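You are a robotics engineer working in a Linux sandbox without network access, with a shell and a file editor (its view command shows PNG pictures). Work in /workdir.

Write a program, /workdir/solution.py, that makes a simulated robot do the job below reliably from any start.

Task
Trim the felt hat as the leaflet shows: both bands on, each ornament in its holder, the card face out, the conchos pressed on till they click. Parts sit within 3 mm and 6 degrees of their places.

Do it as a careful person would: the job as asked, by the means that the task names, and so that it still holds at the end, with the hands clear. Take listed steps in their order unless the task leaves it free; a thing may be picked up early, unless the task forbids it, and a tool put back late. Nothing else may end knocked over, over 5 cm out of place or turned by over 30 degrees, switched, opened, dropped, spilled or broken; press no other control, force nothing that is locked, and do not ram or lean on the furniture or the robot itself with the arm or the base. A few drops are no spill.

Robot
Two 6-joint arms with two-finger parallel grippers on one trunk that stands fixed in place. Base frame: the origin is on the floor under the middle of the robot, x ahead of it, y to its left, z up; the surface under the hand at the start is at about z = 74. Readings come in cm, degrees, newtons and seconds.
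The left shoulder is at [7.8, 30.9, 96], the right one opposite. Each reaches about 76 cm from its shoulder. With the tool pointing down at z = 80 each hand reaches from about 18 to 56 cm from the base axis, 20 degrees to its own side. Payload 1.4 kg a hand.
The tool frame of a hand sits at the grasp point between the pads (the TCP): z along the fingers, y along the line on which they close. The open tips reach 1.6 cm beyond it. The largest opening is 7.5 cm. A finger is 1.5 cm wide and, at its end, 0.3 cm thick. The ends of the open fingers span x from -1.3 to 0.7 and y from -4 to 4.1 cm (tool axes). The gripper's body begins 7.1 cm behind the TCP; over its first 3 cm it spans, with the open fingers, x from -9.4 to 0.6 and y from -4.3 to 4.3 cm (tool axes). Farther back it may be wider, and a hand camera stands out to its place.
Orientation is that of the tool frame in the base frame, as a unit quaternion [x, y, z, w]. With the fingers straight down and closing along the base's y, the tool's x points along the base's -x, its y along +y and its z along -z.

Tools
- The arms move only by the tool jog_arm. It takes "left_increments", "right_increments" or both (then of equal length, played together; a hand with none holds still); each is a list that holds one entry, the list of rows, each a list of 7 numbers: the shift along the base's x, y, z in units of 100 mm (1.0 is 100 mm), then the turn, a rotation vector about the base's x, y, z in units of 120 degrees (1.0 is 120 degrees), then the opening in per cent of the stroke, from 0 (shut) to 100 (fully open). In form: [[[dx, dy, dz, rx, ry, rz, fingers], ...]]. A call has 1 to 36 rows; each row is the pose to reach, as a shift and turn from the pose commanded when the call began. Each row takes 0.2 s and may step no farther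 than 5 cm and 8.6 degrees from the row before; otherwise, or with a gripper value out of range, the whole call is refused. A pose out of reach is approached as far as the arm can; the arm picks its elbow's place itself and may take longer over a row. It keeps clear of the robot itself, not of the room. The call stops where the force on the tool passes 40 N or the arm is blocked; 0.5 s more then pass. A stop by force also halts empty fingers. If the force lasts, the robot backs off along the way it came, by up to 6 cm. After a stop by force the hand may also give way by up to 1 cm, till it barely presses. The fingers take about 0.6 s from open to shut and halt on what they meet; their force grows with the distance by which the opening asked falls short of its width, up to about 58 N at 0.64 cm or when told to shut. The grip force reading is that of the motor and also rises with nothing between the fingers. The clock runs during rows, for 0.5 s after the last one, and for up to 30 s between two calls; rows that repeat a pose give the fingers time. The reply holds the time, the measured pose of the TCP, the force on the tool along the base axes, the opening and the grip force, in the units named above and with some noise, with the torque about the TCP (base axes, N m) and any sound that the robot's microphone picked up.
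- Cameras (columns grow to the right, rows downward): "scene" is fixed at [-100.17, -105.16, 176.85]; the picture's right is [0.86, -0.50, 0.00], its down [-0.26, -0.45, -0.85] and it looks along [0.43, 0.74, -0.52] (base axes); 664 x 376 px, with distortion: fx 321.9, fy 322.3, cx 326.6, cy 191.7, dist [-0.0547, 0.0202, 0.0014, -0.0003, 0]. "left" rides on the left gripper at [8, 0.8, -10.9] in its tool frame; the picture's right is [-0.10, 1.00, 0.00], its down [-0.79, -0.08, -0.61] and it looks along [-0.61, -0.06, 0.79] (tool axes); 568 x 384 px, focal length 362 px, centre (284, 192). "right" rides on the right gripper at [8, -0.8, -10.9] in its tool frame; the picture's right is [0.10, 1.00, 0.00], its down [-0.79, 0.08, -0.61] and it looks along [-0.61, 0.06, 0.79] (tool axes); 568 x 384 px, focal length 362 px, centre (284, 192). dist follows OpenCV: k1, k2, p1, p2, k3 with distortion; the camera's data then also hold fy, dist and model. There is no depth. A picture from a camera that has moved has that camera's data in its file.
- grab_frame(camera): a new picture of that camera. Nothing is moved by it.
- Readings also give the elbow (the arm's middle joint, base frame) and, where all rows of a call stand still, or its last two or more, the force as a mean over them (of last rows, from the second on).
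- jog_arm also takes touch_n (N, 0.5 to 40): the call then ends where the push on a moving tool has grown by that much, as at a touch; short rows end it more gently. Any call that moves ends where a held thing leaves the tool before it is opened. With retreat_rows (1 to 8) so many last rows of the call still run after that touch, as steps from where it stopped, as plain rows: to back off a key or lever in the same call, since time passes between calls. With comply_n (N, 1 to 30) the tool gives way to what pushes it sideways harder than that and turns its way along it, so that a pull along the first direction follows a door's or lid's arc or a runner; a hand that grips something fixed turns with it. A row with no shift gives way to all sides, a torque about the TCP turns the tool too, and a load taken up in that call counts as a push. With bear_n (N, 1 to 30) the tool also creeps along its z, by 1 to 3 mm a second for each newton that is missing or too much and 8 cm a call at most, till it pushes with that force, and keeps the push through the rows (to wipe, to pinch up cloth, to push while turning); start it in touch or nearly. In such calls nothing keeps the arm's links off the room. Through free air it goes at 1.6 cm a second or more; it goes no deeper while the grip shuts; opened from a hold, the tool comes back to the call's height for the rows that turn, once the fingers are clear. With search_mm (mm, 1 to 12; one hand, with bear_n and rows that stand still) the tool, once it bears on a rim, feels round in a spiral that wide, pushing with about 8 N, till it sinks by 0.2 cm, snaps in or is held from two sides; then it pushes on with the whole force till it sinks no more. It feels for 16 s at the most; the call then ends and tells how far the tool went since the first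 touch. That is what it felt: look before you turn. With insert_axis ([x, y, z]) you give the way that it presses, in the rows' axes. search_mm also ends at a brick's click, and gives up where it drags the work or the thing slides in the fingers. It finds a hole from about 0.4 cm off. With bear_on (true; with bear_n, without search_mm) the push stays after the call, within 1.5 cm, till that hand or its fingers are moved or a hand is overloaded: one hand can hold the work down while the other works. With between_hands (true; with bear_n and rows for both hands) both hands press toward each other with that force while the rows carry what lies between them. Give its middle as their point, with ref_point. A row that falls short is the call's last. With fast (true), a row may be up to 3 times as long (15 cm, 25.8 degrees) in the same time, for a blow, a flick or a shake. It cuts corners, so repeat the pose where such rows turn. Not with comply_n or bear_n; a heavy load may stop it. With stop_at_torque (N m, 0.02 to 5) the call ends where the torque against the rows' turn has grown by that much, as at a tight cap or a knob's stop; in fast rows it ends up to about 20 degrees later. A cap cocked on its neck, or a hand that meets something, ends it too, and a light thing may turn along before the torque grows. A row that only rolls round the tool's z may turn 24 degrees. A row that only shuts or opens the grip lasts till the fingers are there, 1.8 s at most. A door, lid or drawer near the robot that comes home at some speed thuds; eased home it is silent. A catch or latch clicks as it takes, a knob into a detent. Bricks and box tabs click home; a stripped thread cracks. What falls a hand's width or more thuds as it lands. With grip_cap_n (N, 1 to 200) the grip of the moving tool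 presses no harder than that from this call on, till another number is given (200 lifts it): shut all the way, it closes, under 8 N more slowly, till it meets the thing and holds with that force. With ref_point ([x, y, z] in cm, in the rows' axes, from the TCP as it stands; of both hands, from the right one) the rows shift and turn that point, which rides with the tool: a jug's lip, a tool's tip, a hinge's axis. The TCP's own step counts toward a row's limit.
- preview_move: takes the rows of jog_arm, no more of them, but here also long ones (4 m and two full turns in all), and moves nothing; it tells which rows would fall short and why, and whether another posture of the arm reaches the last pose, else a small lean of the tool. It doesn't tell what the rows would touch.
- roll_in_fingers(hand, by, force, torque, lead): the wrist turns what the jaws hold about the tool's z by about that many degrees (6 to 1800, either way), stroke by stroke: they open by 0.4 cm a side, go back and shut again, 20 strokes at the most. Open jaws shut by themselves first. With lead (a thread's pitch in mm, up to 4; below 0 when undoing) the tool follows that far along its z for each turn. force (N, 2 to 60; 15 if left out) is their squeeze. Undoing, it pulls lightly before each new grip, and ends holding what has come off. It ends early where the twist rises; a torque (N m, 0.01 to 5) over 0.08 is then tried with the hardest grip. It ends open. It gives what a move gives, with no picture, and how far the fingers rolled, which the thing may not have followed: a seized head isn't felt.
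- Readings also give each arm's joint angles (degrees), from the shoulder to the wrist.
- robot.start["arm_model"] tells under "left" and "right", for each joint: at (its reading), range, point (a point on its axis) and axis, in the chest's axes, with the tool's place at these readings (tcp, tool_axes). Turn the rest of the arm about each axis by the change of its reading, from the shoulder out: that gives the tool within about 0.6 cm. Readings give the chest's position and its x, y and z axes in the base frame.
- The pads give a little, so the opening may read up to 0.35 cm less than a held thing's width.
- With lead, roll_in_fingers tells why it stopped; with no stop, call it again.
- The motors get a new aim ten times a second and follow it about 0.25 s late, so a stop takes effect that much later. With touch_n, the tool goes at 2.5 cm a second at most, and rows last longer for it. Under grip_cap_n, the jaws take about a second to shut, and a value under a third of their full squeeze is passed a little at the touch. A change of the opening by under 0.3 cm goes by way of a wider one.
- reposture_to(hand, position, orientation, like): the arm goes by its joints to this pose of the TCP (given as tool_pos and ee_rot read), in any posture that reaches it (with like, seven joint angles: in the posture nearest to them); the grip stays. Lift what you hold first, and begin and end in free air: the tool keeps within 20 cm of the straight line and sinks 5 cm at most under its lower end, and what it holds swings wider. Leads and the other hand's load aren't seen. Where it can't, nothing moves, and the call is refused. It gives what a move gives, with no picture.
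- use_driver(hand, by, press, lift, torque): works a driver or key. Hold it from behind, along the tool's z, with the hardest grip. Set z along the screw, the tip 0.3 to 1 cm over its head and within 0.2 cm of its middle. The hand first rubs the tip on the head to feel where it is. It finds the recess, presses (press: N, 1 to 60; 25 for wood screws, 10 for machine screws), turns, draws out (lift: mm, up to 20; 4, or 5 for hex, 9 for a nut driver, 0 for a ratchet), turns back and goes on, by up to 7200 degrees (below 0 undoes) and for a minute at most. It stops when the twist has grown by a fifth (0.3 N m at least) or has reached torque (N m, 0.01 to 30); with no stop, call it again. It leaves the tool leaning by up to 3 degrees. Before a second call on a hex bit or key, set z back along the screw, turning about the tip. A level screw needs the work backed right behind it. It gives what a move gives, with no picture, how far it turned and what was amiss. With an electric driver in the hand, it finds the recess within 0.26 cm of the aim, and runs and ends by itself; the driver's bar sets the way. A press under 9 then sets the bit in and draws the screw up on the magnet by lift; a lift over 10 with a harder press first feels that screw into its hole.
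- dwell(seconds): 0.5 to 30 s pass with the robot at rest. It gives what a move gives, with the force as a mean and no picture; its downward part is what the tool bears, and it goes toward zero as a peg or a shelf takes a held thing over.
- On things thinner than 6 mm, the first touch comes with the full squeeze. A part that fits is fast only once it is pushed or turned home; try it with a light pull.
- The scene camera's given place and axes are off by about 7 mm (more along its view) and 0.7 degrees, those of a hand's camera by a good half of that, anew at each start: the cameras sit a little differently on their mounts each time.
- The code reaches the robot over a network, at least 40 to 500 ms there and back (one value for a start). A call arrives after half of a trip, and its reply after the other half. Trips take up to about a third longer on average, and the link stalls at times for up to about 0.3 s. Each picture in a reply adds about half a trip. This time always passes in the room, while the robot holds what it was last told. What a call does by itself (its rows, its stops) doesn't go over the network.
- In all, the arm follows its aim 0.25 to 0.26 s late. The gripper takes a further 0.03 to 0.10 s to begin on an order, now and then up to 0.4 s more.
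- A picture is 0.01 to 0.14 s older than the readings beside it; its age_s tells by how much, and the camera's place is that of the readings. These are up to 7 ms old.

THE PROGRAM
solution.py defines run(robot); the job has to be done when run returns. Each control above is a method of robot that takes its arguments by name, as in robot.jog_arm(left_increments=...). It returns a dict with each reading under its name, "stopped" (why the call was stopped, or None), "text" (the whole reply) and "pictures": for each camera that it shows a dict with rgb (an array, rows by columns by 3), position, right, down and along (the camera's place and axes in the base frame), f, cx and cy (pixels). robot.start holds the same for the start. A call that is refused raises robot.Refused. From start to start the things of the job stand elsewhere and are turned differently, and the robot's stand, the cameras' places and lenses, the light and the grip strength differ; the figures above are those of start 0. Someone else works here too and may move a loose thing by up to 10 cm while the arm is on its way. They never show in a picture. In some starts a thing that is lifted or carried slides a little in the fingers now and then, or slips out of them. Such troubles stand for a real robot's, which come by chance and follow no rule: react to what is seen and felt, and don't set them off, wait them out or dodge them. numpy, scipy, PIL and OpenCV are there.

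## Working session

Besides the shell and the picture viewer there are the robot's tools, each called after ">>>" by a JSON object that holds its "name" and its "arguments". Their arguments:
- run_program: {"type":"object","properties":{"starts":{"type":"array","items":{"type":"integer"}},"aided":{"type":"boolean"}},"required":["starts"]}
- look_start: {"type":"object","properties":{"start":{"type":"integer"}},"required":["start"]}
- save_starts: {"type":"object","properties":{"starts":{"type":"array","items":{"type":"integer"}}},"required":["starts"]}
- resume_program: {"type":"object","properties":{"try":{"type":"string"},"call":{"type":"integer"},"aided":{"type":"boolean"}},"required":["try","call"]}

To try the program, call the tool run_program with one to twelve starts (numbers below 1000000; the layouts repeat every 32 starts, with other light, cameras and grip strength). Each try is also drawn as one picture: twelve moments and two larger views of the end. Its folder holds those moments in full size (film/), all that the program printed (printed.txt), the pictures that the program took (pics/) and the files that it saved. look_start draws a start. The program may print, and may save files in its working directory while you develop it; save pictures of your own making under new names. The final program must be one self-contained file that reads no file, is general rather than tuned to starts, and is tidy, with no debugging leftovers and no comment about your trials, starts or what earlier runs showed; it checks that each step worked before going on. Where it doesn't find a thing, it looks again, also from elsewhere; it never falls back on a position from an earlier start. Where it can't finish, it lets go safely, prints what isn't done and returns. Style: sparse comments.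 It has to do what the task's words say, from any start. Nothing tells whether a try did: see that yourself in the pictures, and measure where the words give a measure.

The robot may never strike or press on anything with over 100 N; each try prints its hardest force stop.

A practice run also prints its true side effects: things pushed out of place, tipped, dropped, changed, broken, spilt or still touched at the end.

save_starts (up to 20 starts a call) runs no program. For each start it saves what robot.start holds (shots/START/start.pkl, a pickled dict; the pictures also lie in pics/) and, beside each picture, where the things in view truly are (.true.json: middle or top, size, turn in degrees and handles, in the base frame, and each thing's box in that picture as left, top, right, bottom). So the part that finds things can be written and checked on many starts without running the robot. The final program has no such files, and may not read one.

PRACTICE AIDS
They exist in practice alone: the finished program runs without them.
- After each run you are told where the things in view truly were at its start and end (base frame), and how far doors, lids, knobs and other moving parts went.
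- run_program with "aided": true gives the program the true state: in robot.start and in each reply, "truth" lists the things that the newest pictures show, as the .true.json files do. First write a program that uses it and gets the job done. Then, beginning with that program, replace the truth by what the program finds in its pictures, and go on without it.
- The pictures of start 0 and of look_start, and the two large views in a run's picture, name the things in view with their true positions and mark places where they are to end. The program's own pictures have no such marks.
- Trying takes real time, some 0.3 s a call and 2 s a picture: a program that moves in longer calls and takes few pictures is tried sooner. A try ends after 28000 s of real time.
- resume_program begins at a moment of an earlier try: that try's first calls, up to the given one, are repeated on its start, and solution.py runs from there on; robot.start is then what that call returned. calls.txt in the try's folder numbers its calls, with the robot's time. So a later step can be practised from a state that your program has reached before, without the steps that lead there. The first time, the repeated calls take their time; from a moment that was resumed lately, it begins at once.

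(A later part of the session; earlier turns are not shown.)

```bash
cd /workdir; cat dev/src/55_ornament.py dev/src/60_concho.py dev/src/80_run.py; cat dev/harness.py dev/full.py
```

```text
    # ------------------------------------------------------------ the card, the picks, the feathers and the flower

    def ornament_grasps(self, name):
        """Grasps as (cost, tool pose, width): on the faces, or on the edges of a feather that stands far off."""
        kind = KINDS[name]
        if name == 'flower':
            return [(abs(pitch) / 40, aim((0, 0, 10.5), yaw, pitch), 2) for yaw in range(0, 181, 30) for pitch in range(-20, 41, 10)]
        height, best = kind.length - (1.5 if name in FEATHERS else 0.8), 28 * (name == 'card')
        faces = [(abs(pitch - best) / 40, aim((0, 0, height), yaw, pitch), 2 * kind.depth) for yaw in (0, 180) for pitch in range(-20, 41, 5)]
        edges = [(1.5, aim((0, 0, kind.length - down), 90, pitch), 2.3) for down in (6.3, 4.5) for pitch in (15, 22, 30)]
        return faces + edges * (name in FEATHERS)

    def way_out(self, name, grasp):
        """The direction and the distance in which the open fingers come clear of an ornament."""
        below_top = KINDS[name].length - grasp[2, 3]
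        return (UP, below_top + 1.8) if below_top < 3 else (np.array([0, -1.0, 0]), 3)

    def lift_ornament(self, name):
        scene, kind, board = self.scene, KINDS[name], RACKS[name][0]
        arm, ahead = self.use(SIDES[board]), heading(scene[board]) + 90
        seen = arm.view(carry(scene[name], (0, 0, 0.65 * kind.length)), (ahead, ahead - 25, ahead + 25), 58, 23, [name])
        trace('rack', name, seen)
        if seen and seen[board][1] > 15 and not seen[board][0]:
            raise Failed(f'the {board} is not where it was')
        seat, options = self.seat(name), []
        for cost, grasp, width in self.ornament_grasps(name):
            poses = [T @ shift(z=height) @ grasp for T in (scene[name], seat) for height in (0, 2.5, 4.5)]
            mouth = carry(seat, (0, 0, 1.6 if name == 'card' else 2.6))
            hidden = not scene.clear_line((poses[4] @ MOUNT[arm.hand])[:3, 3], mouth, [name, 'leather band', 'bead band'])
            hidden |= arm.picture.project(inv(grasp @ MOUNT[arm.hand])[:3, 3])[1] < 15
            options.append((cost + 3 * hidden, poses, width + 0.7, (grasp, width)))
        plan = self.rank(arm, options, [name])
        if not plan:
            raise Failed(f'the {arm.hand} hand cannot bring the {name} to its holder')
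        grasp, width = plan[1]
        trace('plan', name, plan[0], heading(grasp), tilt_of(grasp @ DOWN))
        way, distance = self.way_out(name, grasp)
        off = self.take(arm, name, grasp, distance, width + 2.2, width, way)
        spread = (0.1, 0.1, 0.1, 2, 2, 2.5) if width > 1 else (0.12, 0.04, 0.1, 0.7, 2, 0.6)
        slip = screw(off * ((1, 0, 1, 0, 1, 1) if width > 1 else (1, 0, 1, 0, 1, 0)))
        scene.put(name, slip @ inv(grasp), spread, arm.hand, grasp[:3, 3])
        arm.withdraw(4.2 * scene[name][:3, 2])
        arm.look()

    def fit_ornament(self, name):
        scene, kind = self.scene, KINDS[name]
        if not self.holder(name):
            self.lift_ornament(name)
        arm = self.holder(name)
        (self.pocket if name == 'card' else self.thread)(arm, name)
        way, distance = self.way_out(name, inv(scene.value[name]))
        trace('release', name, self.misfit(name))
        arm.set_fingers(arm.grip + 0.9)
        scene.put(name, SEATS[name][1], (0.08, 0.08, 0.3, 3, 3, 4), 'leather band')
        arm.withdraw((distance + 1.2) * scene[name][:3, :3] @ way)
        ahead = heading(scene['hat']) + 90
        seen = arm.view(carry(scene[name], (0, 0, 0.55 * kind.length)), ahead + np.array([0, 25, -25, 50, -50]), 50, 24, [name])
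        trace('check', name, seen, self.misfit(name))
        if seen and seen[name][1] > kind.enough and not (seen[name][0] and abs(self.misfit(name)[2]) < 0.5):
            raise Failed(f'the {name} is not seated')

    def thread(self, arm, name):
        """Lead a stem along the line of sight into its tube. If it lands on the rim, lift it and try again."""
        scene, mouth = self.scene, 2.55

        def height():
            return self.misfit(name)[2] - mouth

        def goal(z, peck=(0, 0)):
            held = scene.value[name]
            eye = (inv(held) @ MOUNT[arm.hand])[:3, 3]
            lean = eye * (1, 1, 0) / eye[2]
            aside = peck[0] * unit(lean) + peck[1] * np.cross(unit(lean), UP) + lean * min(z, 1) * (z > -0.3)
            return self.seat(name) @ shift(*aside + (0, 0, mouth + z)) @ inv(held), held[:3, 3]

        arm.travel(goal(2.6)[0])
        self.recheck(arm)
        arm.settle(*goal(1.3), 0.15, 3)
        self.recheck(arm)
        for peck in ((0, 0), (0, 0), (0.15, 0), (-0.15, 0), (0, 0.12), (0, -0.12), (0.3, 0), (-0.3, 0)):
            arm.settle(*goal(0.5, peck), 0.12, 3)
            self.recheck(arm)
            arm.settle(*goal(0.3, peck), 0.07, 3)
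            arm.nudge(*goal(-0.2, peck), free=False)
            for push in (0.5, 0.6):
                if -0.45 < height() < 0.5:
                    arm.nudge(*goal(min(height(), 0) - push, np.multiply(peck, 0.5)), free=False)
            trace('peck', name, peck, self.misfit(name))
            if height() < -0.4:
                break
            arm.nudge(*goal(max(height(), 0) + 0.5, peck), free=False)
        else:
            raise Failed(f'the {name} does not go into its holder')
        for _ in range(6):
            if height() > 0.4 - mouth:
                arm.nudge(*goal(max(height() - 0.7, 0.1 - mouth)), free=False)
        if height() > 0.8 - mouth:
            raise Failed(f'the {name} sticks in its holder')

    def pocket(self, arm, name):
        """Dip one corner of the card into the pocket, slide it to the end wall, and right the card as it sinks."""
        scene, mouth = self.scene, 1.54
        side = np.sign((inv(scene.value[name]) @ MOUNT[arm.hand])[0, 3])

        def heights():
            return carry(inv(self.seat(name)) @ scene[name], [(-1.9 * side, 0, 0), (1.9 * side, 0, 0)])[:, 2] - mouth

        def goal(x, y, z, tilt=9):
            corner = scene.value[name] @ shift(-1.9 * side)
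            return self.seat(name) @ shift(side * (x - 1.99), y, mouth + z) @ turn('y', -side * tilt) @ inv(corner), corner[:3, 3]

        arm.travel(goal(1.2, -0.3, 2.4)[0])
        self.recheck(arm)
        arm.settle(*goal(0.8, -0.3, 1.1), 0.15, 3)
        self.recheck(arm)
        for back, along in ((0.04, 0), (0.12, 0.15), (-0.04, 0), (0.2, 0.3), (0.04, 0.3), (-0.12, 0.15), (0.12, 0.45)):
            arm.settle(*goal(0.7, -0.2, 0.4), 0.12, 3)
            self.recheck(arm)
            arm.settle(*goal(0.6, back, 0.3), 0.07, 3)
            for z in (-0.3, -0.5):
                if heights()[0] > -0.22:
                    arm.nudge(*goal(0.55, back, z), free=False)
            trace('dip', name, heights(), self.misfit(name))
            if heights()[0] < -0.15:
                arm.nudge(*goal(-0.1 - along, 0, -0.35), free=False)
                trace('slid', name, heights(), self.misfit(name))
                for z, tilt in ((-0.9, 7), (-1.1, 3), (-1.35, 0)):
                    if heights()[1] > -0.45:
                        arm.nudge(*goal(-along / 2, 0, z, tilt), free=False)
                        trace('sink', name, heights(), self.misfit(name))
                if heights()[1] < -0.4:
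                    break
            arm.nudge(*goal(0.3, 0, 0.4), free=False)
        else:
            raise Failed('the card does not go into its pocket')
        self.recheck(arm)
        for _ in range(3):
            if heights().max() > 0.35 - mouth:
                arm.nudge(*goal(0.09, 0, 0.05 - mouth, 0), free=False)
        if heights().max() > 0.7 - mouth:
            raise Failed('the card sticks in its pocket')
        for _ in range(3):
            # The seated card is a handle by which to turn the band square on the hat.
            askew = heading(scene.value['leather band'])
            if abs(askew) > 1.2:
                T, point = goal(0.09, 0, 0.2 - mouth, 0)
                arm.nudge(scene['hat'] @ turn('z', -askew - 0.5 * np.sign(askew)) @ inv(scene['hat']) @ T, point, False)
                scene.doubt('leather band', (0.03, 0.03, 0, 0, 0, 0.5 * abs(askew)))
                scene.doubt('bead band', (0.03, 0.03, 0, 0, 0, 0.5 * abs(askew)))
                self.recheck(arm)
                trace('square', askew, heading(scene.value['leather band']), tru('leather band'), tru('hat'))

    # ------------------------------------------------------------ the conchos

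    def concho_rests(self, eye, ray):
        """The poses in which a concho could rest with its stone on this ray: flat, or leaning on a board's rim."""
        def stone(z):
            return eye + ray * (TABLE + z - eye[2]) / ray[2]

        boards = [self.scene[board] for board in ('feather board', 'pick board')]
        rests = [shift(*stone(1.0)[:2], TABLE)]
        for board in boards:
            local = carry(inv(board), stone(1.35))[:2]
            outside = np.abs(local) - (12.5, 15)
            if outside.max() < 0.6:
                rests = [shift(*stone(1.86)[:2], TABLE + 0.86)]
            if -0.3 < outside.max() < 2.2:
                away = heading(board) + np.degrees(np.arctan2(*(np.sign(local) * (outside == outside.max()))[::-1]))
                rests.append(flat(*stone(1.4), away) @ turn('y', 25) @ shift(z=-1))
        return rests

    def spot_conchos(self, picture):
        """Add the conchos that a picture shows and that are not known yet."""
        scene = self.scene
        scene.advance(picture.hand, picture.q)
        camera = scene.camera(picture.hand)
        for u, radius in picture.turquoise_spots():
            ray = carry(camera, np.r_[(u - picture.centre) / picture.focal, 1]) - camera[:3, 3]
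            depth = (TABLE + 1.3 - camera[2, 3]) / min(ray[2], -0.1)
            point, free = camera[:3, 3] + depth * ray, [name for name in CONCHOS if name not in scene]
            known = [name for name in CONCHOS if name in scene and np.linalg.norm(scene[name][:2, 3] - point[:2]) < 2.2]
            if not free or known or not 0.32 < radius * depth / picture.focal < 0.75 or not scene.clear_line(camera[:3, 3], point + UP, margin=0.3):
                continue
            trials = []
            for pose in self.concho_rests(camera[:3, 3], ray):
                trial = scene.copy()
                trial.put(free[0], pose, (0.25, 0.25, 0.1, 1, 4, 0.01) if tilt_of(pose) > 5 else (0.25, 0.25, 0.03, 0.2, 0.2, 0.01))
                trials.append((trial.track(free[0], picture)[0], trial))
            found, trial = max(trials, key=lambda trial: trial[0])
            trace('spot', point, radius * depth / picture.focal, [trial[0] for trial in trials])
            if found >= KINDS[free[0]].enough:
                scene.adopt(trial)

    def find_conchos(self, views):
        for hand, *view in views:
            if all(name in self.scene for name in CONCHOS):
                break
            self.spot_conchos(self.glance(self.use(hand), *view))

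    def inspect_concho(self, name):
        """Look at a concho from close by and from two sides, and settle how it rests."""
        scene, pictures = self.scene, []
        point = carry(scene[name], UP)
        arm = self.use('left' if point[1] > 0 else 'right')
        for side in (35, -35):
            if arm.view(point, arm.bearing(point) + side * np.array([1, 0.5, 1.7, 0, 2.3]), 32, 19, [name]) is not None:
                pictures.append(arm.picture)
        scene.forget(name)
        trials = []
        for picture in pictures:
            scene.advance(arm.hand, picture.q)
            camera = scene.camera(arm.hand)
            for u, _ in picture.turquoise_spots():
                ray = carry(camera, np.r_[(u - picture.centre) / picture.focal, 1]) - camera[:3, 3]
                for pose in self.concho_rests(camera[:3, 3], ray):
                    if np.linalg.norm(pose[:2, 3] - point[:2]) < 2.5:
                        trial = scene.copy()
                        trial.put(name, pose, (0.25, 0.25, 0.12, 1.5, 5, 0.01) if tilt_of(pose) > 5 else (0.25, 0.25, 0.03, 0.2, 0.2, 0.01))
                        trials.append((sum(trial.track(name, other)[0] for other in [picture] + [p for p in pictures if p is not picture]), trial))
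        found, trial = max(trials, key=lambda trial: trial[0], default=(0, None))
        trace('inspect', name, [(count, round(tilt_of(trial[name]))) for count, trial in trials], trial and trial[name][:3, 3], tc(point))
        if found < KINDS[name].enough * max(len(pictures), 1):
            raise Failed('a concho is not where it was')
        scene.adopt(trial)

    def rim_grasp(self, arm, name, place, pitch, opening):
        """The best grasp with this pitch round a concho at a place: (cost, grasp) or None."""
        grasps = [tip_grasp((0, 0, 0.2), yaw, pitch) for yaw in range(0, 360, 15)]
        options = [(abs(pitch) / 25, [place @ shift(z=z) @ grasp for z in (0, 4.2)], opening, grasp) for grasp in grasps]
        return self.rank(arm, options, [name], 0.55)

    def plan_carry(self, arm, name, start, end):
        """The cheapest way (cost, grasp at the start, grasp at the end) to carry a concho between two places, or None."""
        plans = []
        for pitch in (0, 10, -10, 20, -20, 30, -30, 38):
            if plans and abs(pitch) / 12.5 > min(plan[0] for plan in plans):
                break
            taking = self.rim_grasp(arm, name, start, pitch, 3.9)
            leaving = taking and self.rim_grasp(arm, name, end, pitch, 3.3)
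            if leaving:
                plans.append((taking[0] + leaving[0], taking[1], leaving[1]))
        return min(plans, key=lambda plan: plan[0], default=None)

    def relay_places(self, name):
        """Flat free places, those that suit both arms first."""
        P = np.array([(x, y, z) for x in range(22, 56, 2) for y in range(-20, 28, 2) for z in (TABLE, TABLE + 0.86)])
        rings = np.r_[oval(1.8, 1.8, -0.1, 8)[0], oval(3, 3, 1.6, 12)[0], oval(2.6, 2.6, 0.6, 12)[0]]
        d = self.scene.distance(P[:, None] + rings, [name])
        P = P[(d[:, :8] < 0).all(1) & (d[:, 8:] > 0.5).all(1)]
        far = np.max([np.linalg.norm((P - BASE[hand])[:, :2], axis=1) for hand in HANDS], 0)
        cost = np.maximum(far, 44) - 1.5 * np.minimum(self.scene.distance(P + 8 * UP, [name], 7), 7)
        return [shift(*p) for p in P[np.argsort(cost)][:60:3]]

    def lift_concho(self, arm, name, grasp):
        off = self.take(arm, name, grasp, 2.2, 4.2, 2.3)
        self.scene.put(name, screw(off * (1, 0, 1, 0, 1, 0)) @ inv(grasp), (0.1, 0.1, 0.1, 1.5, 1.5, 0.01), arm.hand)
        arm.withdraw(3 * UP)
        arm.look()
        trace('lift', name, arm.seen, gap(inv(self.scene.value[name]), grasp))

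    def held_plan(self, arm, name, place):
        """The best turn in which a held concho can be brought to a place: (cost, yaw) or None."""
        options = [(0, [place @ flat(0, 0, z, yaw) @ inv(self.scene.value[name]) for z in (0, 3.2)], 3.3, yaw) for yaw in range(0, 360, 10)]
        return self.rank(arm, options, [name], 0.55)

    def fetch_concho(self, name):
        """Take up a concho that the right hand can't carry straight to its stud."""
        scene = self.scene
        for hand in sorted(HANDS, key=lambda hand: np.linalg.norm(scene[name][:3, 3] - BASE[hand])):
            if self.plan_carry(self.arms[hand], name, scene[name], scene[name]):
                plans = [plan for place in self.relay_places(name)[:12:3] if (plan := self.plan_carry(self.arms[hand], name, scene[name], place))]
                if plans:
                    trace('fetch', name, hand, [plan[0] for plan in plans])
                    return self.lift_concho(self.use(hand), name, min(plans, key=lambda plan: plan[0])[1])
        raise Failed('a concho is out of reach')

    def relay(self, arm, name, stud):
        """Set the held concho down where the right hand can take it to its stud."""
        scene, plans = self.scene, []
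        for place in self.relay_places(name):
            first = self.held_plan(arm, name, place)
            second = first and self.plan_carry(self.arms['right'], name, place, stud)
            if second:
                plans.append((first[0] + second[0], place, first[1]))
            if len(plans) > 3 or (plans and plans[-1][0] < 1):
                break
        if not plans:
            raise Failed('there is no place to set a concho down')
        cost, place, yaw = min(plans, key=lambda plan: plan[0])
        trace('relay', name, cost, arm.hand, place[:3, 3])
        arm.travel(place @ flat(0, 0, 2.5, yaw) @ inv(scene.value[name]))
        arm.look()
        arm.slide(place @ flat(0, 0, -0.1, yaw) @ inv(scene.value[name]), pace=0.3, free=False)
        arm.set_fingers(3.4)
        scene.put(name, shift(*scene[name][:2, 3], place[2, 3]), (0.3, 0.3, 0.03, 0.2, 0.2, 0.01))
        arm.withdraw(4 * UP)
        if not arm.look()[name][0]:
            self.inspect_concho(name)

    def press_concho(self, arm, name, stud):
        scene = self.scene
        plan = self.held_plan(arm, name, scene['hat'] @ stud)
        if not plan:
            raise Failed('the stud is out of reach')

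        def goal(z, aside=(0, 0)):
            return scene['hat'] @ stud @ flat(*aside, z, plan[1]) @ inv(scene.value[name]), scene.value[name][:3, 3]

        arm.travel(goal(3.2)[0])
        self.recheck(arm)
        arm.settle(*goal(1.8), 0.15, 3)
        self.recheck(arm)
        arm.heard = ''
        for aside in ((0, 0), (0, 0), (0.15, 0), (-0.15, 0), (0, 0.15), (0, -0.15)):
            arm.settle(*goal(0.9, aside), 0.1, 3)
            self.recheck(arm)
            arm.settle(*goal(0.65, aside), 0.07, 3)
            for z in np.arange(0.1, -3, -0.5):
                arm.nudge(*goal(z, aside), free=False)
                trace('press', z, carry(inv(scene['hat'] @ stud), scene[name][:3, 3]), arm.reply[arm.hand + '_wrist_force'], arm.heard, tc(scene[name][:3, 3], 'hat'))
                if arm.heard or arm.reply[arm.hand + '_wrist_force'][2] > 20:
                    break
            if 'snap' in arm.heard or 'click' in arm.heard:
                break
            arm.nudge(*goal(0.9, aside), free=False)
        else:
            raise Failed('a concho does not click on')
        arm.nudge(*goal(0), free=False)
        arm.set_fingers(3.3)
        scene.put(name, stud @ turn('z', plan[1]), (0.05, 0.05, 0.05, 0.5, 0.5, 0.01), 'hat')
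        arm.withdraw(4 * UP)
        arm.look()
        trace('check', name, arm.seen, tc(scene[name][:3, 3], 'hat'))

    def fit_concho(self, name):
        scene, right = self.scene, self.arms['right']
        stud = shift(*STUDS[CONCHOS.index(name)], 0.6)
        if not self.holder(name):
            if name not in scene:
                self.find_conchos(SWEEP)
            if name not in scene:
                raise Failed('a concho is not to be found')
            self.inspect_concho(name)
            plan = tilt_of(scene[name]) < 5 and self.plan_carry(right, name, scene[name], scene['hat'] @ stud)
            if plan and plan[0] < 5:
                self.lift_concho(self.use('right'), name, plan[1])
            else:
                self.fetch_concho(name)
        if not (right.load and self.held_plan(right, name, scene['hat'] @ stud)):
            self.relay(self.holder(name), name, scene['hat'] @ stud)
            plan = self.plan_carry(self.use('right'), name, scene[name], scene['hat'] @ stud)
            if not plan:
                raise Failed('a concho is out of reach')
            self.lift_concho(right, name, plan[1])
        self.press_concho(right, name, stud)

    # ------------------------------------------------------------ the steps in their order

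    def back_off(self):
        """Raise both hands out of whatever they are in."""
        for arm in self.arms.values():
            if arm.asked == 0 and not arm.load:
                arm.set_fingers(2)
            if arm.tool[2, 3] < 92:
                arm.withdraw(5 * UP)

    def recover(self, name, failure):
        scene, words = self.scene, str(failure)
        self.back_off()
        for other in ('hat', 'feather board', 'pick board', 'leather band', 'bead band'):
            if f'the {other} is not where' in words or f'missed the {other}' in words or f'the {other} slipped' in words:
                self.find_again(other)
        if name in CONCHOS and isinstance(failure, Dropped):
            scene.put(name, shift(*scene[name][:2, 3], TABLE))

    def attempt(self, name, step, *arguments):
        for _ in range(4):
            try:
                step(*arguments)
                self.done.append(name)
                trace('DONE', name)
                return True
            except Failed as failure:
                self.troubles[name] = str(failure)
                trace('FAILED', name, failure)
                try:
                    self.recover(name, failure)
                except Failed as worse:
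                    self.troubles[name] = str(worse)
                    trace('FAILED', name, worse)
        return False

    def trim(self):
        if (self.attempt('survey', self.survey) and self.attempt('hat', self.turn_hat)
                and all(self.attempt(name, self.fit_band, name) for name in ('leather band', 'bead band'))):
            for name in ORDER:
                self.attempt(name, self.fit_concho if name in CONCHOS else self.fit_ornament, name)
                if self.holder(name):
                    break
            for name in CONCHOS:
                if name not in self.done and not any(arm.load for arm in self.arms.values()):
                    self.attempt(name, self.fit_concho, name)
        for hand, arm in self.arms.items():
            arm.travel(REST[hand])
        for name in ('leather band', 'bead band', *ORDER):
            if name not in self.done:
                print(f'Not done: {name}. {self.troubles.get(name, "")}')


def run(robot):
    try:
        Job(robot).trim()
    except (Failed, robot.Refused) as failure:
        print(f'The job is not done: {failure}')

# ======== dev harness (not part of the final program)
import pickle, traceback, zlib, base64, time
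np.set_printoptions(precision=2,suppress=True,linewidth=200)
TRUE={'hat':'western felt hat','leather band':'leather hat band','bead band':'turquoise bead hat band','feather board':'feather board','pick board':'hat pick board','leaflet':'hat trimming leaflet',
 'pheasant':'barred pheasant feather','teal':'teal feather','red':'red feather','flower':'dried button flower','star':'star hat pick','heart':'heart hat pick','daisy':'daisy hat pick','card':'small playing card'}
class Spy:
    def __init__(s,robot):
        s.r=robot; s.start=dict(robot.start); s.Refused=robot.Refused; s.log=[]; s.truth={}; s.n=0; s.scene=None; s.note(robot.start); s.t=0
    def note(s,r):
        for t in r.get('truth',[]): s.truth[t['name'] if 'concho' not in t['name'] else s.ckey(t)]=t
    def ckey(s,t):
        near=[k for k,u in s.truth.items() if isinstance(k,tuple) and np.linalg.norm(np.subtract(u['centre'],t['centre']))<1.5]
        if near: return near[0]
        return ('concho',len(s.truth)+s.n*100)
    def __getattr__(s,name):
        def call(**kw):
            r=getattr(s.r,name)(**kw); s.n+=1; s.note(r); s.t=r.get('time',s.t)
            s.log.append(dict(n=s.n,name=name,kw=kw,r={k:v for k,v in r.items() if k!='pictures'}))
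            if name!='preview_move' and (r.get('stopped') or 'sound' in r.get('text','') or 'short' in r.get('text','')): say('CALL',[l[:150] for l in r['text'].splitlines() if not l.startswith(('left','right','chest','time','truth'))])
            return r
        return call
SPY=[None]; SHOTS=[]; MARKS={}
TF=open('trace.txt','w')
def say(*a): print('[%d %ds]'%(SPY[0].n,SPY[0].t),*a,flush=True,file=TF)
_look=Arm.look
def look(self):
    out=_look(self); p=self.picture
    SHOTS.append(dict(n=SPY[0].n,hand=self.hand,q=p.q,opening=p.opening,scene=self.scene.copy().__dict__,counts=out,truth=SPY[0].log[-1]['r'].get('truth')))
    SHOTS[-1]['t']=SPY[0].t
    SHOTS[-1]['scene']['cov']=SHOTS[-1]['scene']['cov'].astype(np.float32)
    return out
Arm.look=look
def cnt(r,*names): return ' '.join('%s %d/%d'%(k[:7],*v) for k,v in (r or {}).items() if v[1] and (not names or k in names))
def tru(n):
    t=SPY[0].truth.get(TRUE.get(n,n)); return t and (t['centre'],t['yaw'],t['tilt'],t['foot_top_z'])
def truepose(n):
    t=SPY[0].truth[TRUE[n]]; T=flat(*t['centre'][:2],{'leather band':t['centre'][2]-1.4,'bead band':t['centre'][2]}.get(n,74),t['yaw'])
    return T@shift(y=0.45) if n=='leather band' else T
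def dev_main(robot,body):
    SPY[0]=Spy(robot)
    if not robot.start.get('pictures',{}).get('left') or not robot.start['pictures'].get('right'):
        SPY[0].start['pictures']={c:SPY[0].grab_frame(camera=c)['pictures'][c] for c in ('scene','left','right')}
    try: body(SPY[0])
    except Exception: print(traceback.format_exc()[-500:]); say(traceback.format_exc())
    finally: pickle.dump(dict(log=SPY[0].log,shots=SHOTS,marks=MARKS,truth0=robot.start.get('truth')),open('log.pkl','wb'))

def setup(robot):
    sc=Scene(); A={h:Arm(robot,sc,h) for h in HANDS}
    for h in HANDS: sc.track('fingers',A[h].picture)
    for n in ('feather board','pick board','hat','leather band','bead band'): sc.put(n,truepose(n),(.05,.05,.02,.03,.03,.4))
    for n in ('leather band','bead band'):
        if np.hypot(*(sc[n]-sc['hat'])[:2,3])<3: sc.put(n,SEATS[n][1]@turn('z',heading(sc[n])-heading(sc['hat'])),(.1,.1,.03,.1,.1,1),'hat')
    for n,(b,x) in RACKS.items(): sc.put(n,shift(x,11.78,.8),(.06,.06,.02,2.5,2.5,4),b)
    for h,b in (('left','feather board'),('right','pick board')):
        c=carry(sc[b],(0,-4,0))
        for dx,dy,z,yaw in ((-1,0,99,0),(0,4,96,-55),(0,-4,96,55)):
            A[h].travel(aim((c[0]+dx,c[1]+dy,z),yaw),7.5); r=A[h].look(); sc.track('fingers',A[h].picture)
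    if TRUE['leaflet'] in SPY[0].truth: sc.put('leaflet',truepose('leaflet'),(.1,.1,.02,.03,.03,.6))
    return sc,A
def where(n,ref='leather band'):
    t=SPY[0].truth[TRUE[n]]; return carry(inv(truepose(ref)),t['centre']),t['yaw']-SPY[0].truth[TRUE[ref]]['yaw'],t['tilt'],t['foot_top_z'][0]

def fmt(x,name=None):
    if isinstance(x,dict): return cnt(x,name,'leather band','hat','feather board','pick board')
    if isinstance(x,(float,np.floating)): return '%.2f'%x
    if isinstance(x,(tuple,list)): return '('+' '.join(fmt(y) for y in x)+')'
    return str(x)
def trace(tag,*a):
    name=a[0] if a and isinstance(a[0],str) else None
    try: extra=where(name) if name in RACKS and TRUE[name] in SPY[0].truth else (tru(name),) if name in TRUE and tru(name) else ()
    except Exception: extra=()
    say(tag,*[fmt(x,name) for x in a],*(['|'] if extra else []),*map(fmt,extra))
    if tag=='FAILED': print(SPY[0].n,int(SPY[0].t),tag,*a,flush=True)
def tc(point,ref=None):
    C=[t for k,t in SPY[0].truth.items() if isinstance(k,tuple)]
    if not C: return None
    t=min(C,key=lambda t:np.linalg.norm(np.array(t['centre'])-point)); c=np.array(t['centre'])
    return (carry(inv(truepose(ref)),c) if ref and TRUE[ref] in SPY[0].truth else c),t['tilt']
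def setup_job(robot):
    job=Job(robot); job.scene,job.arms=setup(robot); return job
def run(robot): dev_main(robot,lambda r: Job(r).trim())
```

```bash
cd /workdir; cat tmp/tipf.py; echo -----; cat dev/held.py; echo ----; cat dev/load.py dev/ed.py; echo ----; cat dev/mock.py; echo
```

```text
exec(open('/workdir/dev/held.py').read().split("if __name__")[0])
ALONG,ACROSS=np.arange(-24,40.1,0.5),np.arange(-12,12.1,0.5)
def stem_ends(p,tip,way,half,length,g0=0.02,g1=0.06,sig=0.0):
    across=np.array([way[1],-way[0]])
    at=(tip+ALONG[:,None,None]*way+ACROSS[:,None]*across).astype(np.float32)
    patch=np.log(cv2.remap(p.rgb,at[...,0],at[...,1],cv2.INTER_CUBIC,borderMode=cv2.BORDER_REPLICATE).clip(0)+25)
    gs,gt=np.gradient(patch,0.5,axis=(0,1))
    def ev(angle):
        c,s=np.cos(angle),np.sin(angle)
        n,t=np.linalg.norm(c*gt+s*gs,axis=2),np.linalg.norm(c*gs-s*gt,axis=2)
        return np.tanh(n/g0/2)*(n/(n+t+0.01))**2, n
    def at_(M,s,t): return cv2.warpAffine(M,np.array([[1,0,-2*t],[0,1,-2*s]],float),M.shape[::-1],borderMode=cv2.BORDER_REPLICATE)
    def ridge(angle):
        e,n=ev(angle); c,s=np.cos(angle),np.sin(angle)
        return e*np.clip(n/(np.maximum(at_(n,s,c),at_(n,-s,-c))+1e-4),0,1)**2
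    side=ridge(0)
    both=(at_(side,0,half)+at_(side,0,-half))/2
    body=np.mean([at_(both,s,0) for s in np.arange(half,length,1)],0)
    beyond=np.mean([at_(both,s,0) for s in np.arange(-4,0.1,1)],0)
    cap=np.mean([at_(ridge(a),half*1.15*(1-np.sin(a)*1.0)*1,-half*np.cos(a)*(0.55+0.45*abs(np.cos(a)))) for a in np.radians([30,50,70,90,110,130,150])],0)
    cross=np.tanh(np.linalg.norm(cv2.blur(gs,(int(2*half)|1,1)),axis=2)/g1/2)
    cut=np.max([at_(cross,s,0) for s in np.arange(half+1,max(min(length,12),half+2),1)],0)
    return body,beyond,cap,cut
def geom(sc,p,name):
    E=inv(sc.eye(name,p.hand)); Q=carry(E,[(0,0,0),(0,0,3.5 if name in FEATHERS else 5)]); u=p.project(Q)
    edges=sc.in_view(name,p,inv(E)); st=edges[(edges[:,18]==0.19)]
    top=st[:,2].max() if len(st) else 1
    L=np.linalg.norm(p.project(carry(E,(0,0,top)))-u[0])
    return u[0],unit(u[1]-u[0]),0.19*p.focal/Q[0,2],np.clip(L,6,16)
if __name__=='__main__':
  H=pickle.load(open('/workdir/tmp/held25.pkl','rb')); names=sys.argv[1].split(','); rows=[]
  for key,g in itertools.groupby(H,key=lambda s:(s['run'],s['name'])):
    if key[1] not in names: continue
    ims=[]; acc=0; G=None
    for s in list(g)[:5]:
        sc,p=revive(s); G=G or geom(sc,p,s['name']); u,way,half,L=G
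        body,beyond,cap,cut=stem_ends(p,*G); score=body-0.6*beyond+1.2*cap-0.5*cut
        prior=-0.5*(ALONG[:,None]/14)**2*.5-0.5*(ACROSS/4)**2*.5
        acc=0.8*acc+score; k=4
        I=cv2.resize(s['data']['rgb'],None,fx=k,fy=k,interpolation=cv2.INTER_CUBIC)
        txt=''
        for M,col in ((score,(255,0,255)),(acc,(0,255,0))):
            i,j=np.unravel_index((M+prior).argmax(),M.shape); v=u+ALONG[i]*way+ACROSS[j]*np.array([way[1],-way[0]])
            c=np.rint((v+.5)*k-.5).astype(int); d=1 if col[0] else -1
            cv2.line(I,(c[0]+d*8,c[1]),(c[0]+d*30,c[1]),col,1); cv2.line(I,(c[0],c[1]-(8 if d>0 else 20)),(c[0],c[1]-(20 if d>0 else 32)),col,1); txt+='%.1f '%M[i,j]
        I=cv2.getRectSubPix(I,(150,200),tuple(map(float,(u+.5+(0,6))*k-.5)))
        cv2.putText(I,'%s %d '%(key[0][9:],s['n'])+txt,(3,195),0,.42,(0,255,0),1); ims.append(I)
    print(key,np.round(G[2:],1))
    rows+=ims+[0*ims[0]]*(5-len(ims))
  tile(rows,10,'/workdir/tmp/%s.png'%sys.argv[2])
-----
exec(open('/workdir/dev/load.py').read())
# cache of in-hand looks
def held_shots(runs,names):
    out=[]
    for run in runs:
        S,L=shots(run)
        for s in S:
            sc=s['sc']
            for n in names:
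                if sc.bearer.get(n)==s['hand']:
                    out.append(dict(run=run,n=s['n'],name=n,hand=s['hand'],data=s['data'],q=s['q'],opening=s['opening'],scene=s['scene'],tr=s['tr'],counts=s['counts']))
    return out
def revive(s):
    sc=Scene(); sc.__dict__.update({k:v.copy() for k,v in s['scene'].items()}); sc.cov=sc.cov.astype(float)
    return sc,Picture(s['hand'],s['data'],s['q'],s['opening'])
if __name__=='__main__':
    H=held_shots(sys.argv[2:],list(RACKS)); pickle.dump(H,open(sys.argv[1],'wb')); print(len(H))
----
import sys,pickle,glob,time,os
_src=''.join(open(f).read() for f in sorted(glob.glob('/workdir/dev/src/[0-9]*.py'))); open('/workdir/tmp/all.py','w').write(_src); exec(compile(_src,'/workdir/tmp/all.py','exec'))
np.set_printoptions(precision=2,suppress=True,linewidth=200)
TRUE={'hat':'western felt hat','leather band':'leather hat band','bead band':'turquoise bead hat band','feather board':'feather board','pick board':'hat pick board','leaflet':'hat trimming leaflet',
 'pheasant':'barred pheasant feather','teal':'teal feather','red':'red feather','flower':'dried button flower','star':'star hat pick','heart':'heart hat pick','daisy':'daisy hat pick','card':'small playing card'}
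def readq(r,h): return inverse(h,frame(Rotation.from_quat(r[h+'_ee_rot']).as_matrix(),r[h+'_tool_pos']))
def oldlog(f,n=None):
    st,L=pickle.load(open(f,'rb')); S=[e for e in L if e['kind']=='shot'][:n]; tr={}
    for r in [st]+[e['g'] for e in S]:
        for t in r.get('truth',[]): tr[t['name'] if 'concho' not in t['name'] else ('concho',)+tuple(t['centre'])]=t
    return st,[Picture(e['h'],e['g']['pictures'][e['h']],readq(e['r'],e['h']),e['r'][e['h']+'_grip_width']) for e in S],tr
def truepose(n,tr):
    t=tr[TRUE[n]]; T=flat(*t['centre'][:2],{'leather band':74.8,'bead band':76}.get(n,74),t['yaw'])
    return T@shift(y=0.45) if n=='leather band' else T
def overlay(sc,p,k=2,names=None):
    I=cv2.resize(np.clip(p.rgb,0,255).astype(np.uint8),None,fx=k,fy=k,interpolation=cv2.INTER_CUBIC)
    for n in names or sc.bearer:
        eye=sc.eye(n,p.hand); E=sc.in_view(n,p,eye)
        if not len(E): continue
        u,nn,_=sight(E,eye,p); o,s=p.find_edges(E,u,nn,2,.65*(n=='hat'))
        for a,ok in zip(u,(s>.1)&(abs(o)<.9)): cv2.circle(I,tuple(np.rint((a+.5)*k-.5).astype(int)),1,(0,255,0) if ok else (255,0,255),-1)
    return I
def tile(ims,cols,out='/workdir/tmp/a.png'):
    ims=list(ims); ims+=[0*ims[0]]*(-len(ims)%cols); cv2.imwrite(out,np.vstack([np.hstack(ims[i:i+cols]) for i in range(0,len(ims),cols)])[...,::-1])
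import json
from PIL import Image
def shots(run):
    """the logged looks of a run: dicts with .pic (Picture), .sc (Scene without cov)"""
    L=pickle.load(open(f'/workdir/runs/{run}/log.pkl','rb'))
    grabs=[e['n'] for e in L['log'] if e['name']=='grab_frame']
    files=sorted(f for f in glob.glob(f'/workdir/runs/{run}/pics/*.png') if not os.path.basename(f).startswith('000_'))
    files.sort(key=lambda f:int(os.path.basename(f).split('_')[0])); files=dict(zip(grabs,files[-len(grabs):]))
    out=[]
    for s in L['shots']:
        f=files[s['n']]; j=json.load(open(f[:-4]+'.json')); rgb=np.array(Image.open(f).convert('RGB'))
        k=lambda *a: next(j[x] for x in a if x in j)
        s['data']=dict(rgb=rgb,f=k('f','fx'),cx=j['cx'],cy=j['cy']); s['file']=os.path.basename(f)[:-4]
        s['pic']=Picture(s['hand'],s['data'],s['q'],s['opening']); sc=Scene(); sc.__dict__.update(s['scene']); sc.bearer=s['scene'].get('bearer',s['scene'].get('holder'))
        if 'cov' not in s['scene']: sc.cov=np.zeros((6*len(sc.slot),)*2)
        s['sc']=sc; s['tr']={t['name']:t for t in s.get('truth') or []}; out.append(s)
    return out,L
def rectify(s,T,xr,zr,k=40,grid=True):
    """picture on the plane y=0 of frame T"""
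    x,z=np.meshgrid(np.arange(xr[0],xr[1],1/k),np.arange(zr[1],zr[0],-1/k))
    u=s['pic'].project(carry(inv(s['sc'].camera(s['hand']))@T,np.stack([x,0*x,z],-1))).astype(np.float32)
    I=cv2.remap(s['data']['rgb'],u[...,0],u[...,1],cv2.INTER_CUBIC)
    if grid:
        for a in range(int(np.ceil(xr[0])),int(np.ceil(xr[1]))):
            for b in range(int(np.ceil(zr[0])),int(np.ceil(zr[1]))):
                cv2.circle(I,(int(round((a-xr[0])*k)),int(round((zr[1]-b)*k))),1,(0,255,0),-1)
        for b in range(int(np.ceil(zr[0])),int(np.ceil(zr[1]))): cv2.putText(I,str(b),(0,int((zr[1]-b)*k)+4),0,.4,(255,255,255),1)
    return I
def edit(f,*pairs):
    f='/workdir/'+f; s=open(f).read()
    for a,b in pairs:
        assert a in s,a
        s=s.replace(a,b)
    open(f,'w').write(s)
def between(f,a,b,new):
    f='/workdir/'+f; s=open(f).read(); i=s.index(a); j=s.index(b,i) if b else len(s)
    open(f,'w').write(s[:i]+new+s[j:])
----
"""blind planning test: perfect arms, truth scene"""
exec(open('/workdir/dev/load.py').read())
import traceback
V=len(sys.argv)>2 and sys.argv[2]=='v'
def trace(tag,*a):
    if tag=='FAILED' and V: print('     ',[(f.name,f.lineno) for f in traceback.extract_tb(a[1].__traceback__)][1:],DBG)
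    if 'not to be found' in str(a): return
    if tag in('FAILED',) or (tag in ('relay','plan') and a[1]>2 if not isinstance(a[1:2] and a[1],(str,tuple,dict,np.ndarray)) else 0) or (V and tag in('plan','relay','stroke','fetch')): print('   ',tag,*[np.round(x,1) if isinstance(x,(float,np.ndarray)) else x for x in a if not isinstance(x,dict)])
tru=tc=lambda *a: None
class Rob:
    Refused=Failed
    def __init__(s,start): s.start=start
CLOCK=[0]; DBG={}
_r=Arm.route
def route(self,goal,opening):
    DBG.clear(); e=self.joints_for(goal); DBG.update(hand=self.hand,q=self.q,e=e,p=self.tool[:3,3],g=goal[:3,3],room=None if e is None else self.clearance([self.q,e],opening,self.cargo())); return _r(self,goal,opening)
Arm.route=route
def play(self,poses,opening=None,**o):
    self.asked=self.asked if opening is None else opening; CLOCK[0]+=len(poses)*.2+.8
    self.opening=self.asked if self.asked>0 else W[0]; self.heard+='snap'
Arm.play=play
_f=Arm.follow
def follow(self,path,opening=None,pace=1.,free=True,**o):
    _f(self,path,opening,pace,False,**o); self.q=np.array(path[-1]); self.scene.joints[self.hand]=self.q
    assert slack(self.q)>-1,self.q
Arm.follow=follow; Arm.allows=lambda s,T: True
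def look(self):
    CLOCK[0]+=1.5; self.seen={n:(50,50) for n in self.scene.bearer}; return self.seen
Arm.look=look; W=[0]
_t=Job.take
def take(self,arm,name,grasp,above,opening,width,*a): W[0]=width; return _t(self,arm,name,grasp,above,opening,width,*a)
Job.take=take; Scene.track=lambda *a:(50,50)
Job.find=lambda self,name,*a,**k: None; Job.inspect_concho=lambda *a:None; Job.find_studs=lambda s:None; Job.find_conchos=lambda *a:None
def layout(n):
    tr={}; C=[]
    fs=glob.glob(f'/workdir/shots/{n}/pics/*.true.json')
    L=[t for f in fs for t in (lambda j: j if isinstance(j,list) else next(v for v in j.values() if isinstance(v,list)))(json.load(open(f)))]
    for f in glob.glob(f'/workdir/runs/008_start{n}/log.pkl'): L+=list(oldlog(f)[2].values())
    for t in L:
        if 'concho' in t['name']:
            if all(np.linalg.norm(np.subtract(t['centre'],c['centre']))>1 for c in C): C.append(t)
        else: tr[t['name']]=t
    return tr,C
for n in eval(sys.argv[1]):
    tr,C=layout(n); job=Job(Rob(pickle.load(open(f'/workdir/shots/{n}/start.pkl','rb')))); sc=job.scene; CLOCK[0]=0; t0=time.time()
    def survey():
        for m in ('hat','feather board','pick board','leather band','bead band'): sc.put(m,truepose(m,tr))
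        if TRUE['leaflet'] in tr: sc.put('leaflet',truepose('leaflet',tr))
        for m,(b,x) in RACKS.items(): sc.put(m,shift(x,11.78,.8),LYING,b)
        for m,c in zip(CONCHOS,C):
            T=shift(*c['centre'][:2],c['foot_top_z'][0])
            if c['tilt']>5: T=job.concho_rests(np.array(c['centre'])+(0,0,20),np.array([0,0,-1.]))[-1]
            sc.put(m,T)
    job.survey=survey; print(n,len(C),'conchos')
    try:
        import io,contextlib
        job.trim()
    except Exception: print(traceback.format_exc()[-700:])
    print('    clock %d cpu %d'%(CLOCK[0],time.time()-t0),flush=True)
```

```bash
cd /workdir; ls runs | tail -12; grep -n "card" runs/025_start7/trace.txt | cut -c1-190 | head -30; grep -n "look card" runs/025_start3/trace.txt runs/025_start8/trace.txt runs/025_start30/trace.txt | cut -c1-130 | head -30; grep -h "look concho" runs/025_start*/trace.txt | cut -c1-70 | head -20
```

```text
019_start7
020_start7
021_start7
022_start7
023_start7
024_start7
025_start3
025_start30
025_start7
025_start8
026_start1
027_start1
38:[97 251s] rack card pick bo 44/49 card 38/40 hat 36/45 | [25.48  6.23  3.3 ] -7.00 2 74.80
39:[100 251s] plan card 3.76 -0.00 15.00 | [25.48  6.23  3.3 ] -7.00 2 74.80
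40:[103 257s] take card leather 63/78 pick bo 22/24 card 9/19 hat 56/84 | [25.48  6.23  3.3 ] -7.00 2 74.80
41:[105 259s] take card leather 57/74 pick bo 24/24 card 12/17 hat 52/71 | [25.48  6.23  3.3 ] -7.00 2 74.80
42:[108 263s] take card leather 29/37 pick bo 23/23 card 11/15 hat 45/61 | [25.48  6.23  3.3 ] -7.00 2 74.80
43:[110 266s] grip card 0.01 [-0.07 -0.01 -0.09  0.48 -0.17  0.02] | [25.49  6.33  3.3 ] -5.00 1 74.80
44:[114 277s] look card leather 42/60 card 10/18 hat 12/23 | [ 1.01 -9.82  7.2 ] 0.00 10 78.50
45:[118 280s] look card leather 30/47 card 0/18 hat 12/23 | [ 0.63 -9.5   5.9 ] 0.00 10 77.10
46:[121 282s] look card leather 26/36 card 0/20 hat 13/22 | [ 0.22 -9.57  5.4 ] -3.00 6 76.70
47:[126 286s] dip card [-0.22  0.44] [ 0.48  0.    1.65 -0.6  -9.97  0.24] | [ 0.09 -9.36  4.8 ] -2.00 4 76.20
48:[127 287s] slid card [-0.19  0.46] [ 0.26 -0.2   1.68 -0.83 -9.95 -0.12] | [ 0.09 -9.36  4.8 ] -2.00 4 76.20
49:[128 288s] sink card [-0.25  0.32] [ 0.38 -0.06  1.57 -0.52 -8.64 -0.5 ] | [ 0.09 -9.36  4.8 ] -2.00 3 76.20
50:[129 289s] sink card [-0.24  0.09] [ 0.34 -0.05  1.46 -0.26 -4.92 -0.53] | [ 0.29 -9.37  4.7 ] -2.00 1 76.20
51:[130 290s] sink card [-0.13 -0.02] [ 0.31 -0.03  1.47 -0.21 -1.68 -0.69] | [ 0.49 -9.37  4.8 ] -2.00 4 76.20
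52:[135 293s] look card feather 10/18 leather 26/42 card 17/20 hat 12/23 | [ 0.15 -9.25  5.4 ] 0.00 2 76.90
53:[140 297s] dip card [0.29 0.8 ] [ 0.43  0.13  2.08  0.76 -7.6  -0.75] | [ 0.15 -9.25  5.5 ] -2.00 3 76.90
54:[145 301s] look card feather 10/15 leather 21/36 card 0/10 hat 12/24 | [ 0.25 -9.26  5.5 ] -2.00 3 76.90
55:[150 306s] dip card [0.35 0.85] [ 0.41 -0.01  2.14  0.98 -7.61  0.03] | [ 0.24 -9.46  5.5 ] -3.00 4 76.90
56:[155 309s] look card feather 9/13 leather 28/45 card 7/10 hat 10/21 | [ 0.54 -9.76  5.5 ] -3.00 4 76.90
57:[160 313s] dip card [-0.48  0.09] [ 0.62  0.03  1.34  0.53 -8.55 -0.18] | [ 0.34 -9.46  4.6 ] -3.00 4 76.00
58:[161 314s] slid card [-0.42  0.12] [-0.13 -0.16  1.39  1.18 -8.15  0.12] | [ 0.26 -9.45  4.6 ] -1.00 4 76.00
59:[162 315s] sink card [-0.96 -0.46] [-0.01 -0.07  0.83  0.19 -7.66 -0.37] | [ 0.26 -9.45  4.1 ] -1.00 4 75.50
60:[163 315s] look card feather 6/8 leather 0/29 hat 13/21 | [ 0.26 -9.45  4.1 ] -1.00 3 75.50
61:[167 319s] look card feather 18/23 leather 17/28 card 6/10 hat 17/23 | [ 0.61 -9.33  3.5 ] -1.00 3 74.90
63:[167 319s] release card [  1.45  -0.04   1.22  -1.25 -12.92   1.55] | [ 0.61 -9.33  3.5 ] -1.00 3 74.90
64:[173 330s] check card feather 43/45 leather 120/169 pick bo 18/18 card 52/54 hat 74/98 [-0.06 -0.02  0.14 -0.75 -0.58 -1.87] | [ 0.42 -9.54  3.3 ] -1.00 1 74.80
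65:[173 330s] DONE card | [ 0.42 -9.54  3.3 ] -1.00 1 74.80
runs/025_start3/trace.txt:44:[120 302s] look card leather 9/16 card 8/16 hat 0/21 | [ 1.08 -9.35  7.2 ] 0.00 9 78.40
runs/025_start3/trace.txt:45:[122 304s] look card leather 9/14 card 9/16 hat 0/21 | [ 0.98 -9.34  6.1 ] 0.00 10 77.30
runs/025_start3/trace.txt:46:[126 307s] look card leather 10/13 card 8/16 hat 0/21 | [ 0.99 -9.24  5.7 ] 0.00 10 76.90
runs/025_start3/trace.txt:48:[136 316s] look card leather 6/13 card 8/16 hat 0/21 | [ 1.09 -9.25  5.7 ] 1.00 11 76.90
runs/025_start3/trace.txt:50:[146 326s] look card leather 7/13 card 9/16 hat 0/21 | [ 1.19 -9.25  5.7 ] 1.00 11 76.90
runs/025_start3/trace.txt:52:[156 335s] look card leather 6/13 card 13/16 hat 10/21 | [ 1.2  -9.15  5.7 ] 0.00 12 76.90
runs/025_start3/trace.txt:54:[166 344s] look card leather 0/13 card 13/16 hat 10/21 | [ 1.19 -9.25  5.7 ] 0.00 12 76.90
runs/025_start3/trace.txt:56:[176 353s] look card leather 11/16 card 0/16 hat 0/20 | [ 0.03 -9.36  4.9 ] 1.00 8 76.10
runs/025_start3/trace.txt:60:[183 360s] look card leather 0/14 hat 12/18 | [ 0.3  -9.45  4.  ] 2.00 3 75.40
runs/025_start3/trace.txt:61:[186 363s] look card leather 21/29 card 0/11 hat 13/19 | [ 0.7  -9.35  3.4 ] 0.00 5 74.80
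runs/025_start3/trace.txt:63:[188 364s] look card leather 19/29 card 0/11 hat 12/18 | [ 0.7  -9.45  3.4 ] 0.00 5 74.80
runs/025_start3/trace.txt:65:[190 366s] look card leather 20/29 card 0/11 hat 12/19 | [ 0.6  -9.45  3.4 ] 0.00 5 74.80
runs/025_start8/trace.txt:44:[117 353s] look card feather 0/69 leather 33/47 card 12/20 hat 20/28 | [ 1.28 -9.7   7.5 ] 0.00 10 78
runs/025_start8/trace.txt:45:[119 356s] look card feather 0/59 leather 31/43 card 14/20 hat 22/28 | [ 0.68 -9.58  6.3 ] 1.00 9 77.
runs/025_start8/trace.txt:46:[121 358s] look card feather 0/46 leather 34/47 card 11/20 hat 18/26 | [ 0.68 -9.58  5.4 ] 1.00 10 76
runs/025_start8/trace.txt:51:[130 368s] look card feather 0/69 leather 20/33 hat 12/25 | [ 0.03 -9.36  4.1 ] 0.00 6 75.40
runs/025_start8/trace.txt:52:[134 373s] look card feather 0/77 leather 20/35 hat 14/27 | [ 0.39 -9.37  3.5 ] -1.00 2 75.00
runs/025_start8/trace.txt:54:[136 375s] look card feather 0/79 leather 20/34 hat 16/27 | [ 0.29 -9.37  3.5 ] -2.00 2 75.00
runs/025_start8/trace.txt:56:[138 378s] look card feather 0/78 leather 18/35 hat 18/27 | [ 0.29 -9.37  3.6 ] -1.00 2 75.00
runs/025_start30/trace.txt:44:[109 293s] look card feather 32/64 leather 31/39 card 18/20 hat 21/27 | [ 1.32 -9.73  7.4 ] 1.00 9 7
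runs/025_start30/trace.txt:45:[113 297s] look card feather 0/47 leather 32/42 card 13/20 hat 16/25 | [ 0.83 -9.51  6.2 ] 1.00 10 7
runs/025_start30/trace.txt:46:[116 300s] look card feather 0/39 leather 30/38 card 12/20 hat 13/24 | [ 0.83 -9.51  5.5 ] 1.00 10 7
runs/025_start30/trace.txt:51:[124 308s] look card feather 0/54 leather 19/32 hat 14/24 | [ 0.28 -9.39  4.  ] 0.00 6 75.30
[283 484s] look concho 1 leather 33/60 pick bo 10/10 hat 17/36 concho 
[287 488s] look concho 1 leather 32/61 pick bo 9/9 hat 0/30 concho  19
[291 492s] look concho 1 leather 0/46 pick bo 9/9 hat 18/30 concho  21
[304 504s] look concho 1 leather 0/45 pick bo 8/8 hat 15/28 concho  24
[344 577s] look concho 2 feather 0/17 leather 47/65 hat 61/111 concho 
[348 581s] look concho 2 feather 0/17 leather 21/36 hat 58/106 concho 
[352 585s] look concho 2 feather 0/16 leather 11/17 pick bo 6/13 hat 5
[364 596s] look concho 2 feather 0/16 leather 13/15 pick bo 0/15 hat 6
[376 607s] look concho 2 feather 0/16 leather 11/16 pick bo 8/16 hat 5
[388 619s] look concho 2 leather 13/18 pick bo 7/13 hat 65/107 concho 
[400 630s] look concho 2 leather 12/16 pick bo 8/14 hat 63/105 concho 
[413 642s] look concho 2 leather 12/16 pick bo 8/13 hat 58/102 concho 
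[428 659s] look concho 2 leather 29/41 pick bo 14/14 hat 27/49 concho 
[432 663s] look concho 2 leather 31/41 pick bo 11/11 hat 26/46 concho 
[436 666s] look concho 2 leather 28/42 pick bo 12/12 hat 23/47 concho 
[447 676s] look concho 2 leather 32/42 pick bo 12/12 hat 22/47 concho 
[458 686s] look concho 2 leather 26/41 pick bo 12/12 hat 22/46 concho 
[468 696s] look concho 2 leather 33/42 pick bo 12/12 hat 0/49 concho  
[479 706s] look concho 2 leather 28/42 pick bo 11/11 hat 0/49 concho  
[490 717s] look concho 2 leather 27/40 pick bo 12/12 hat 0/48 concho  
```

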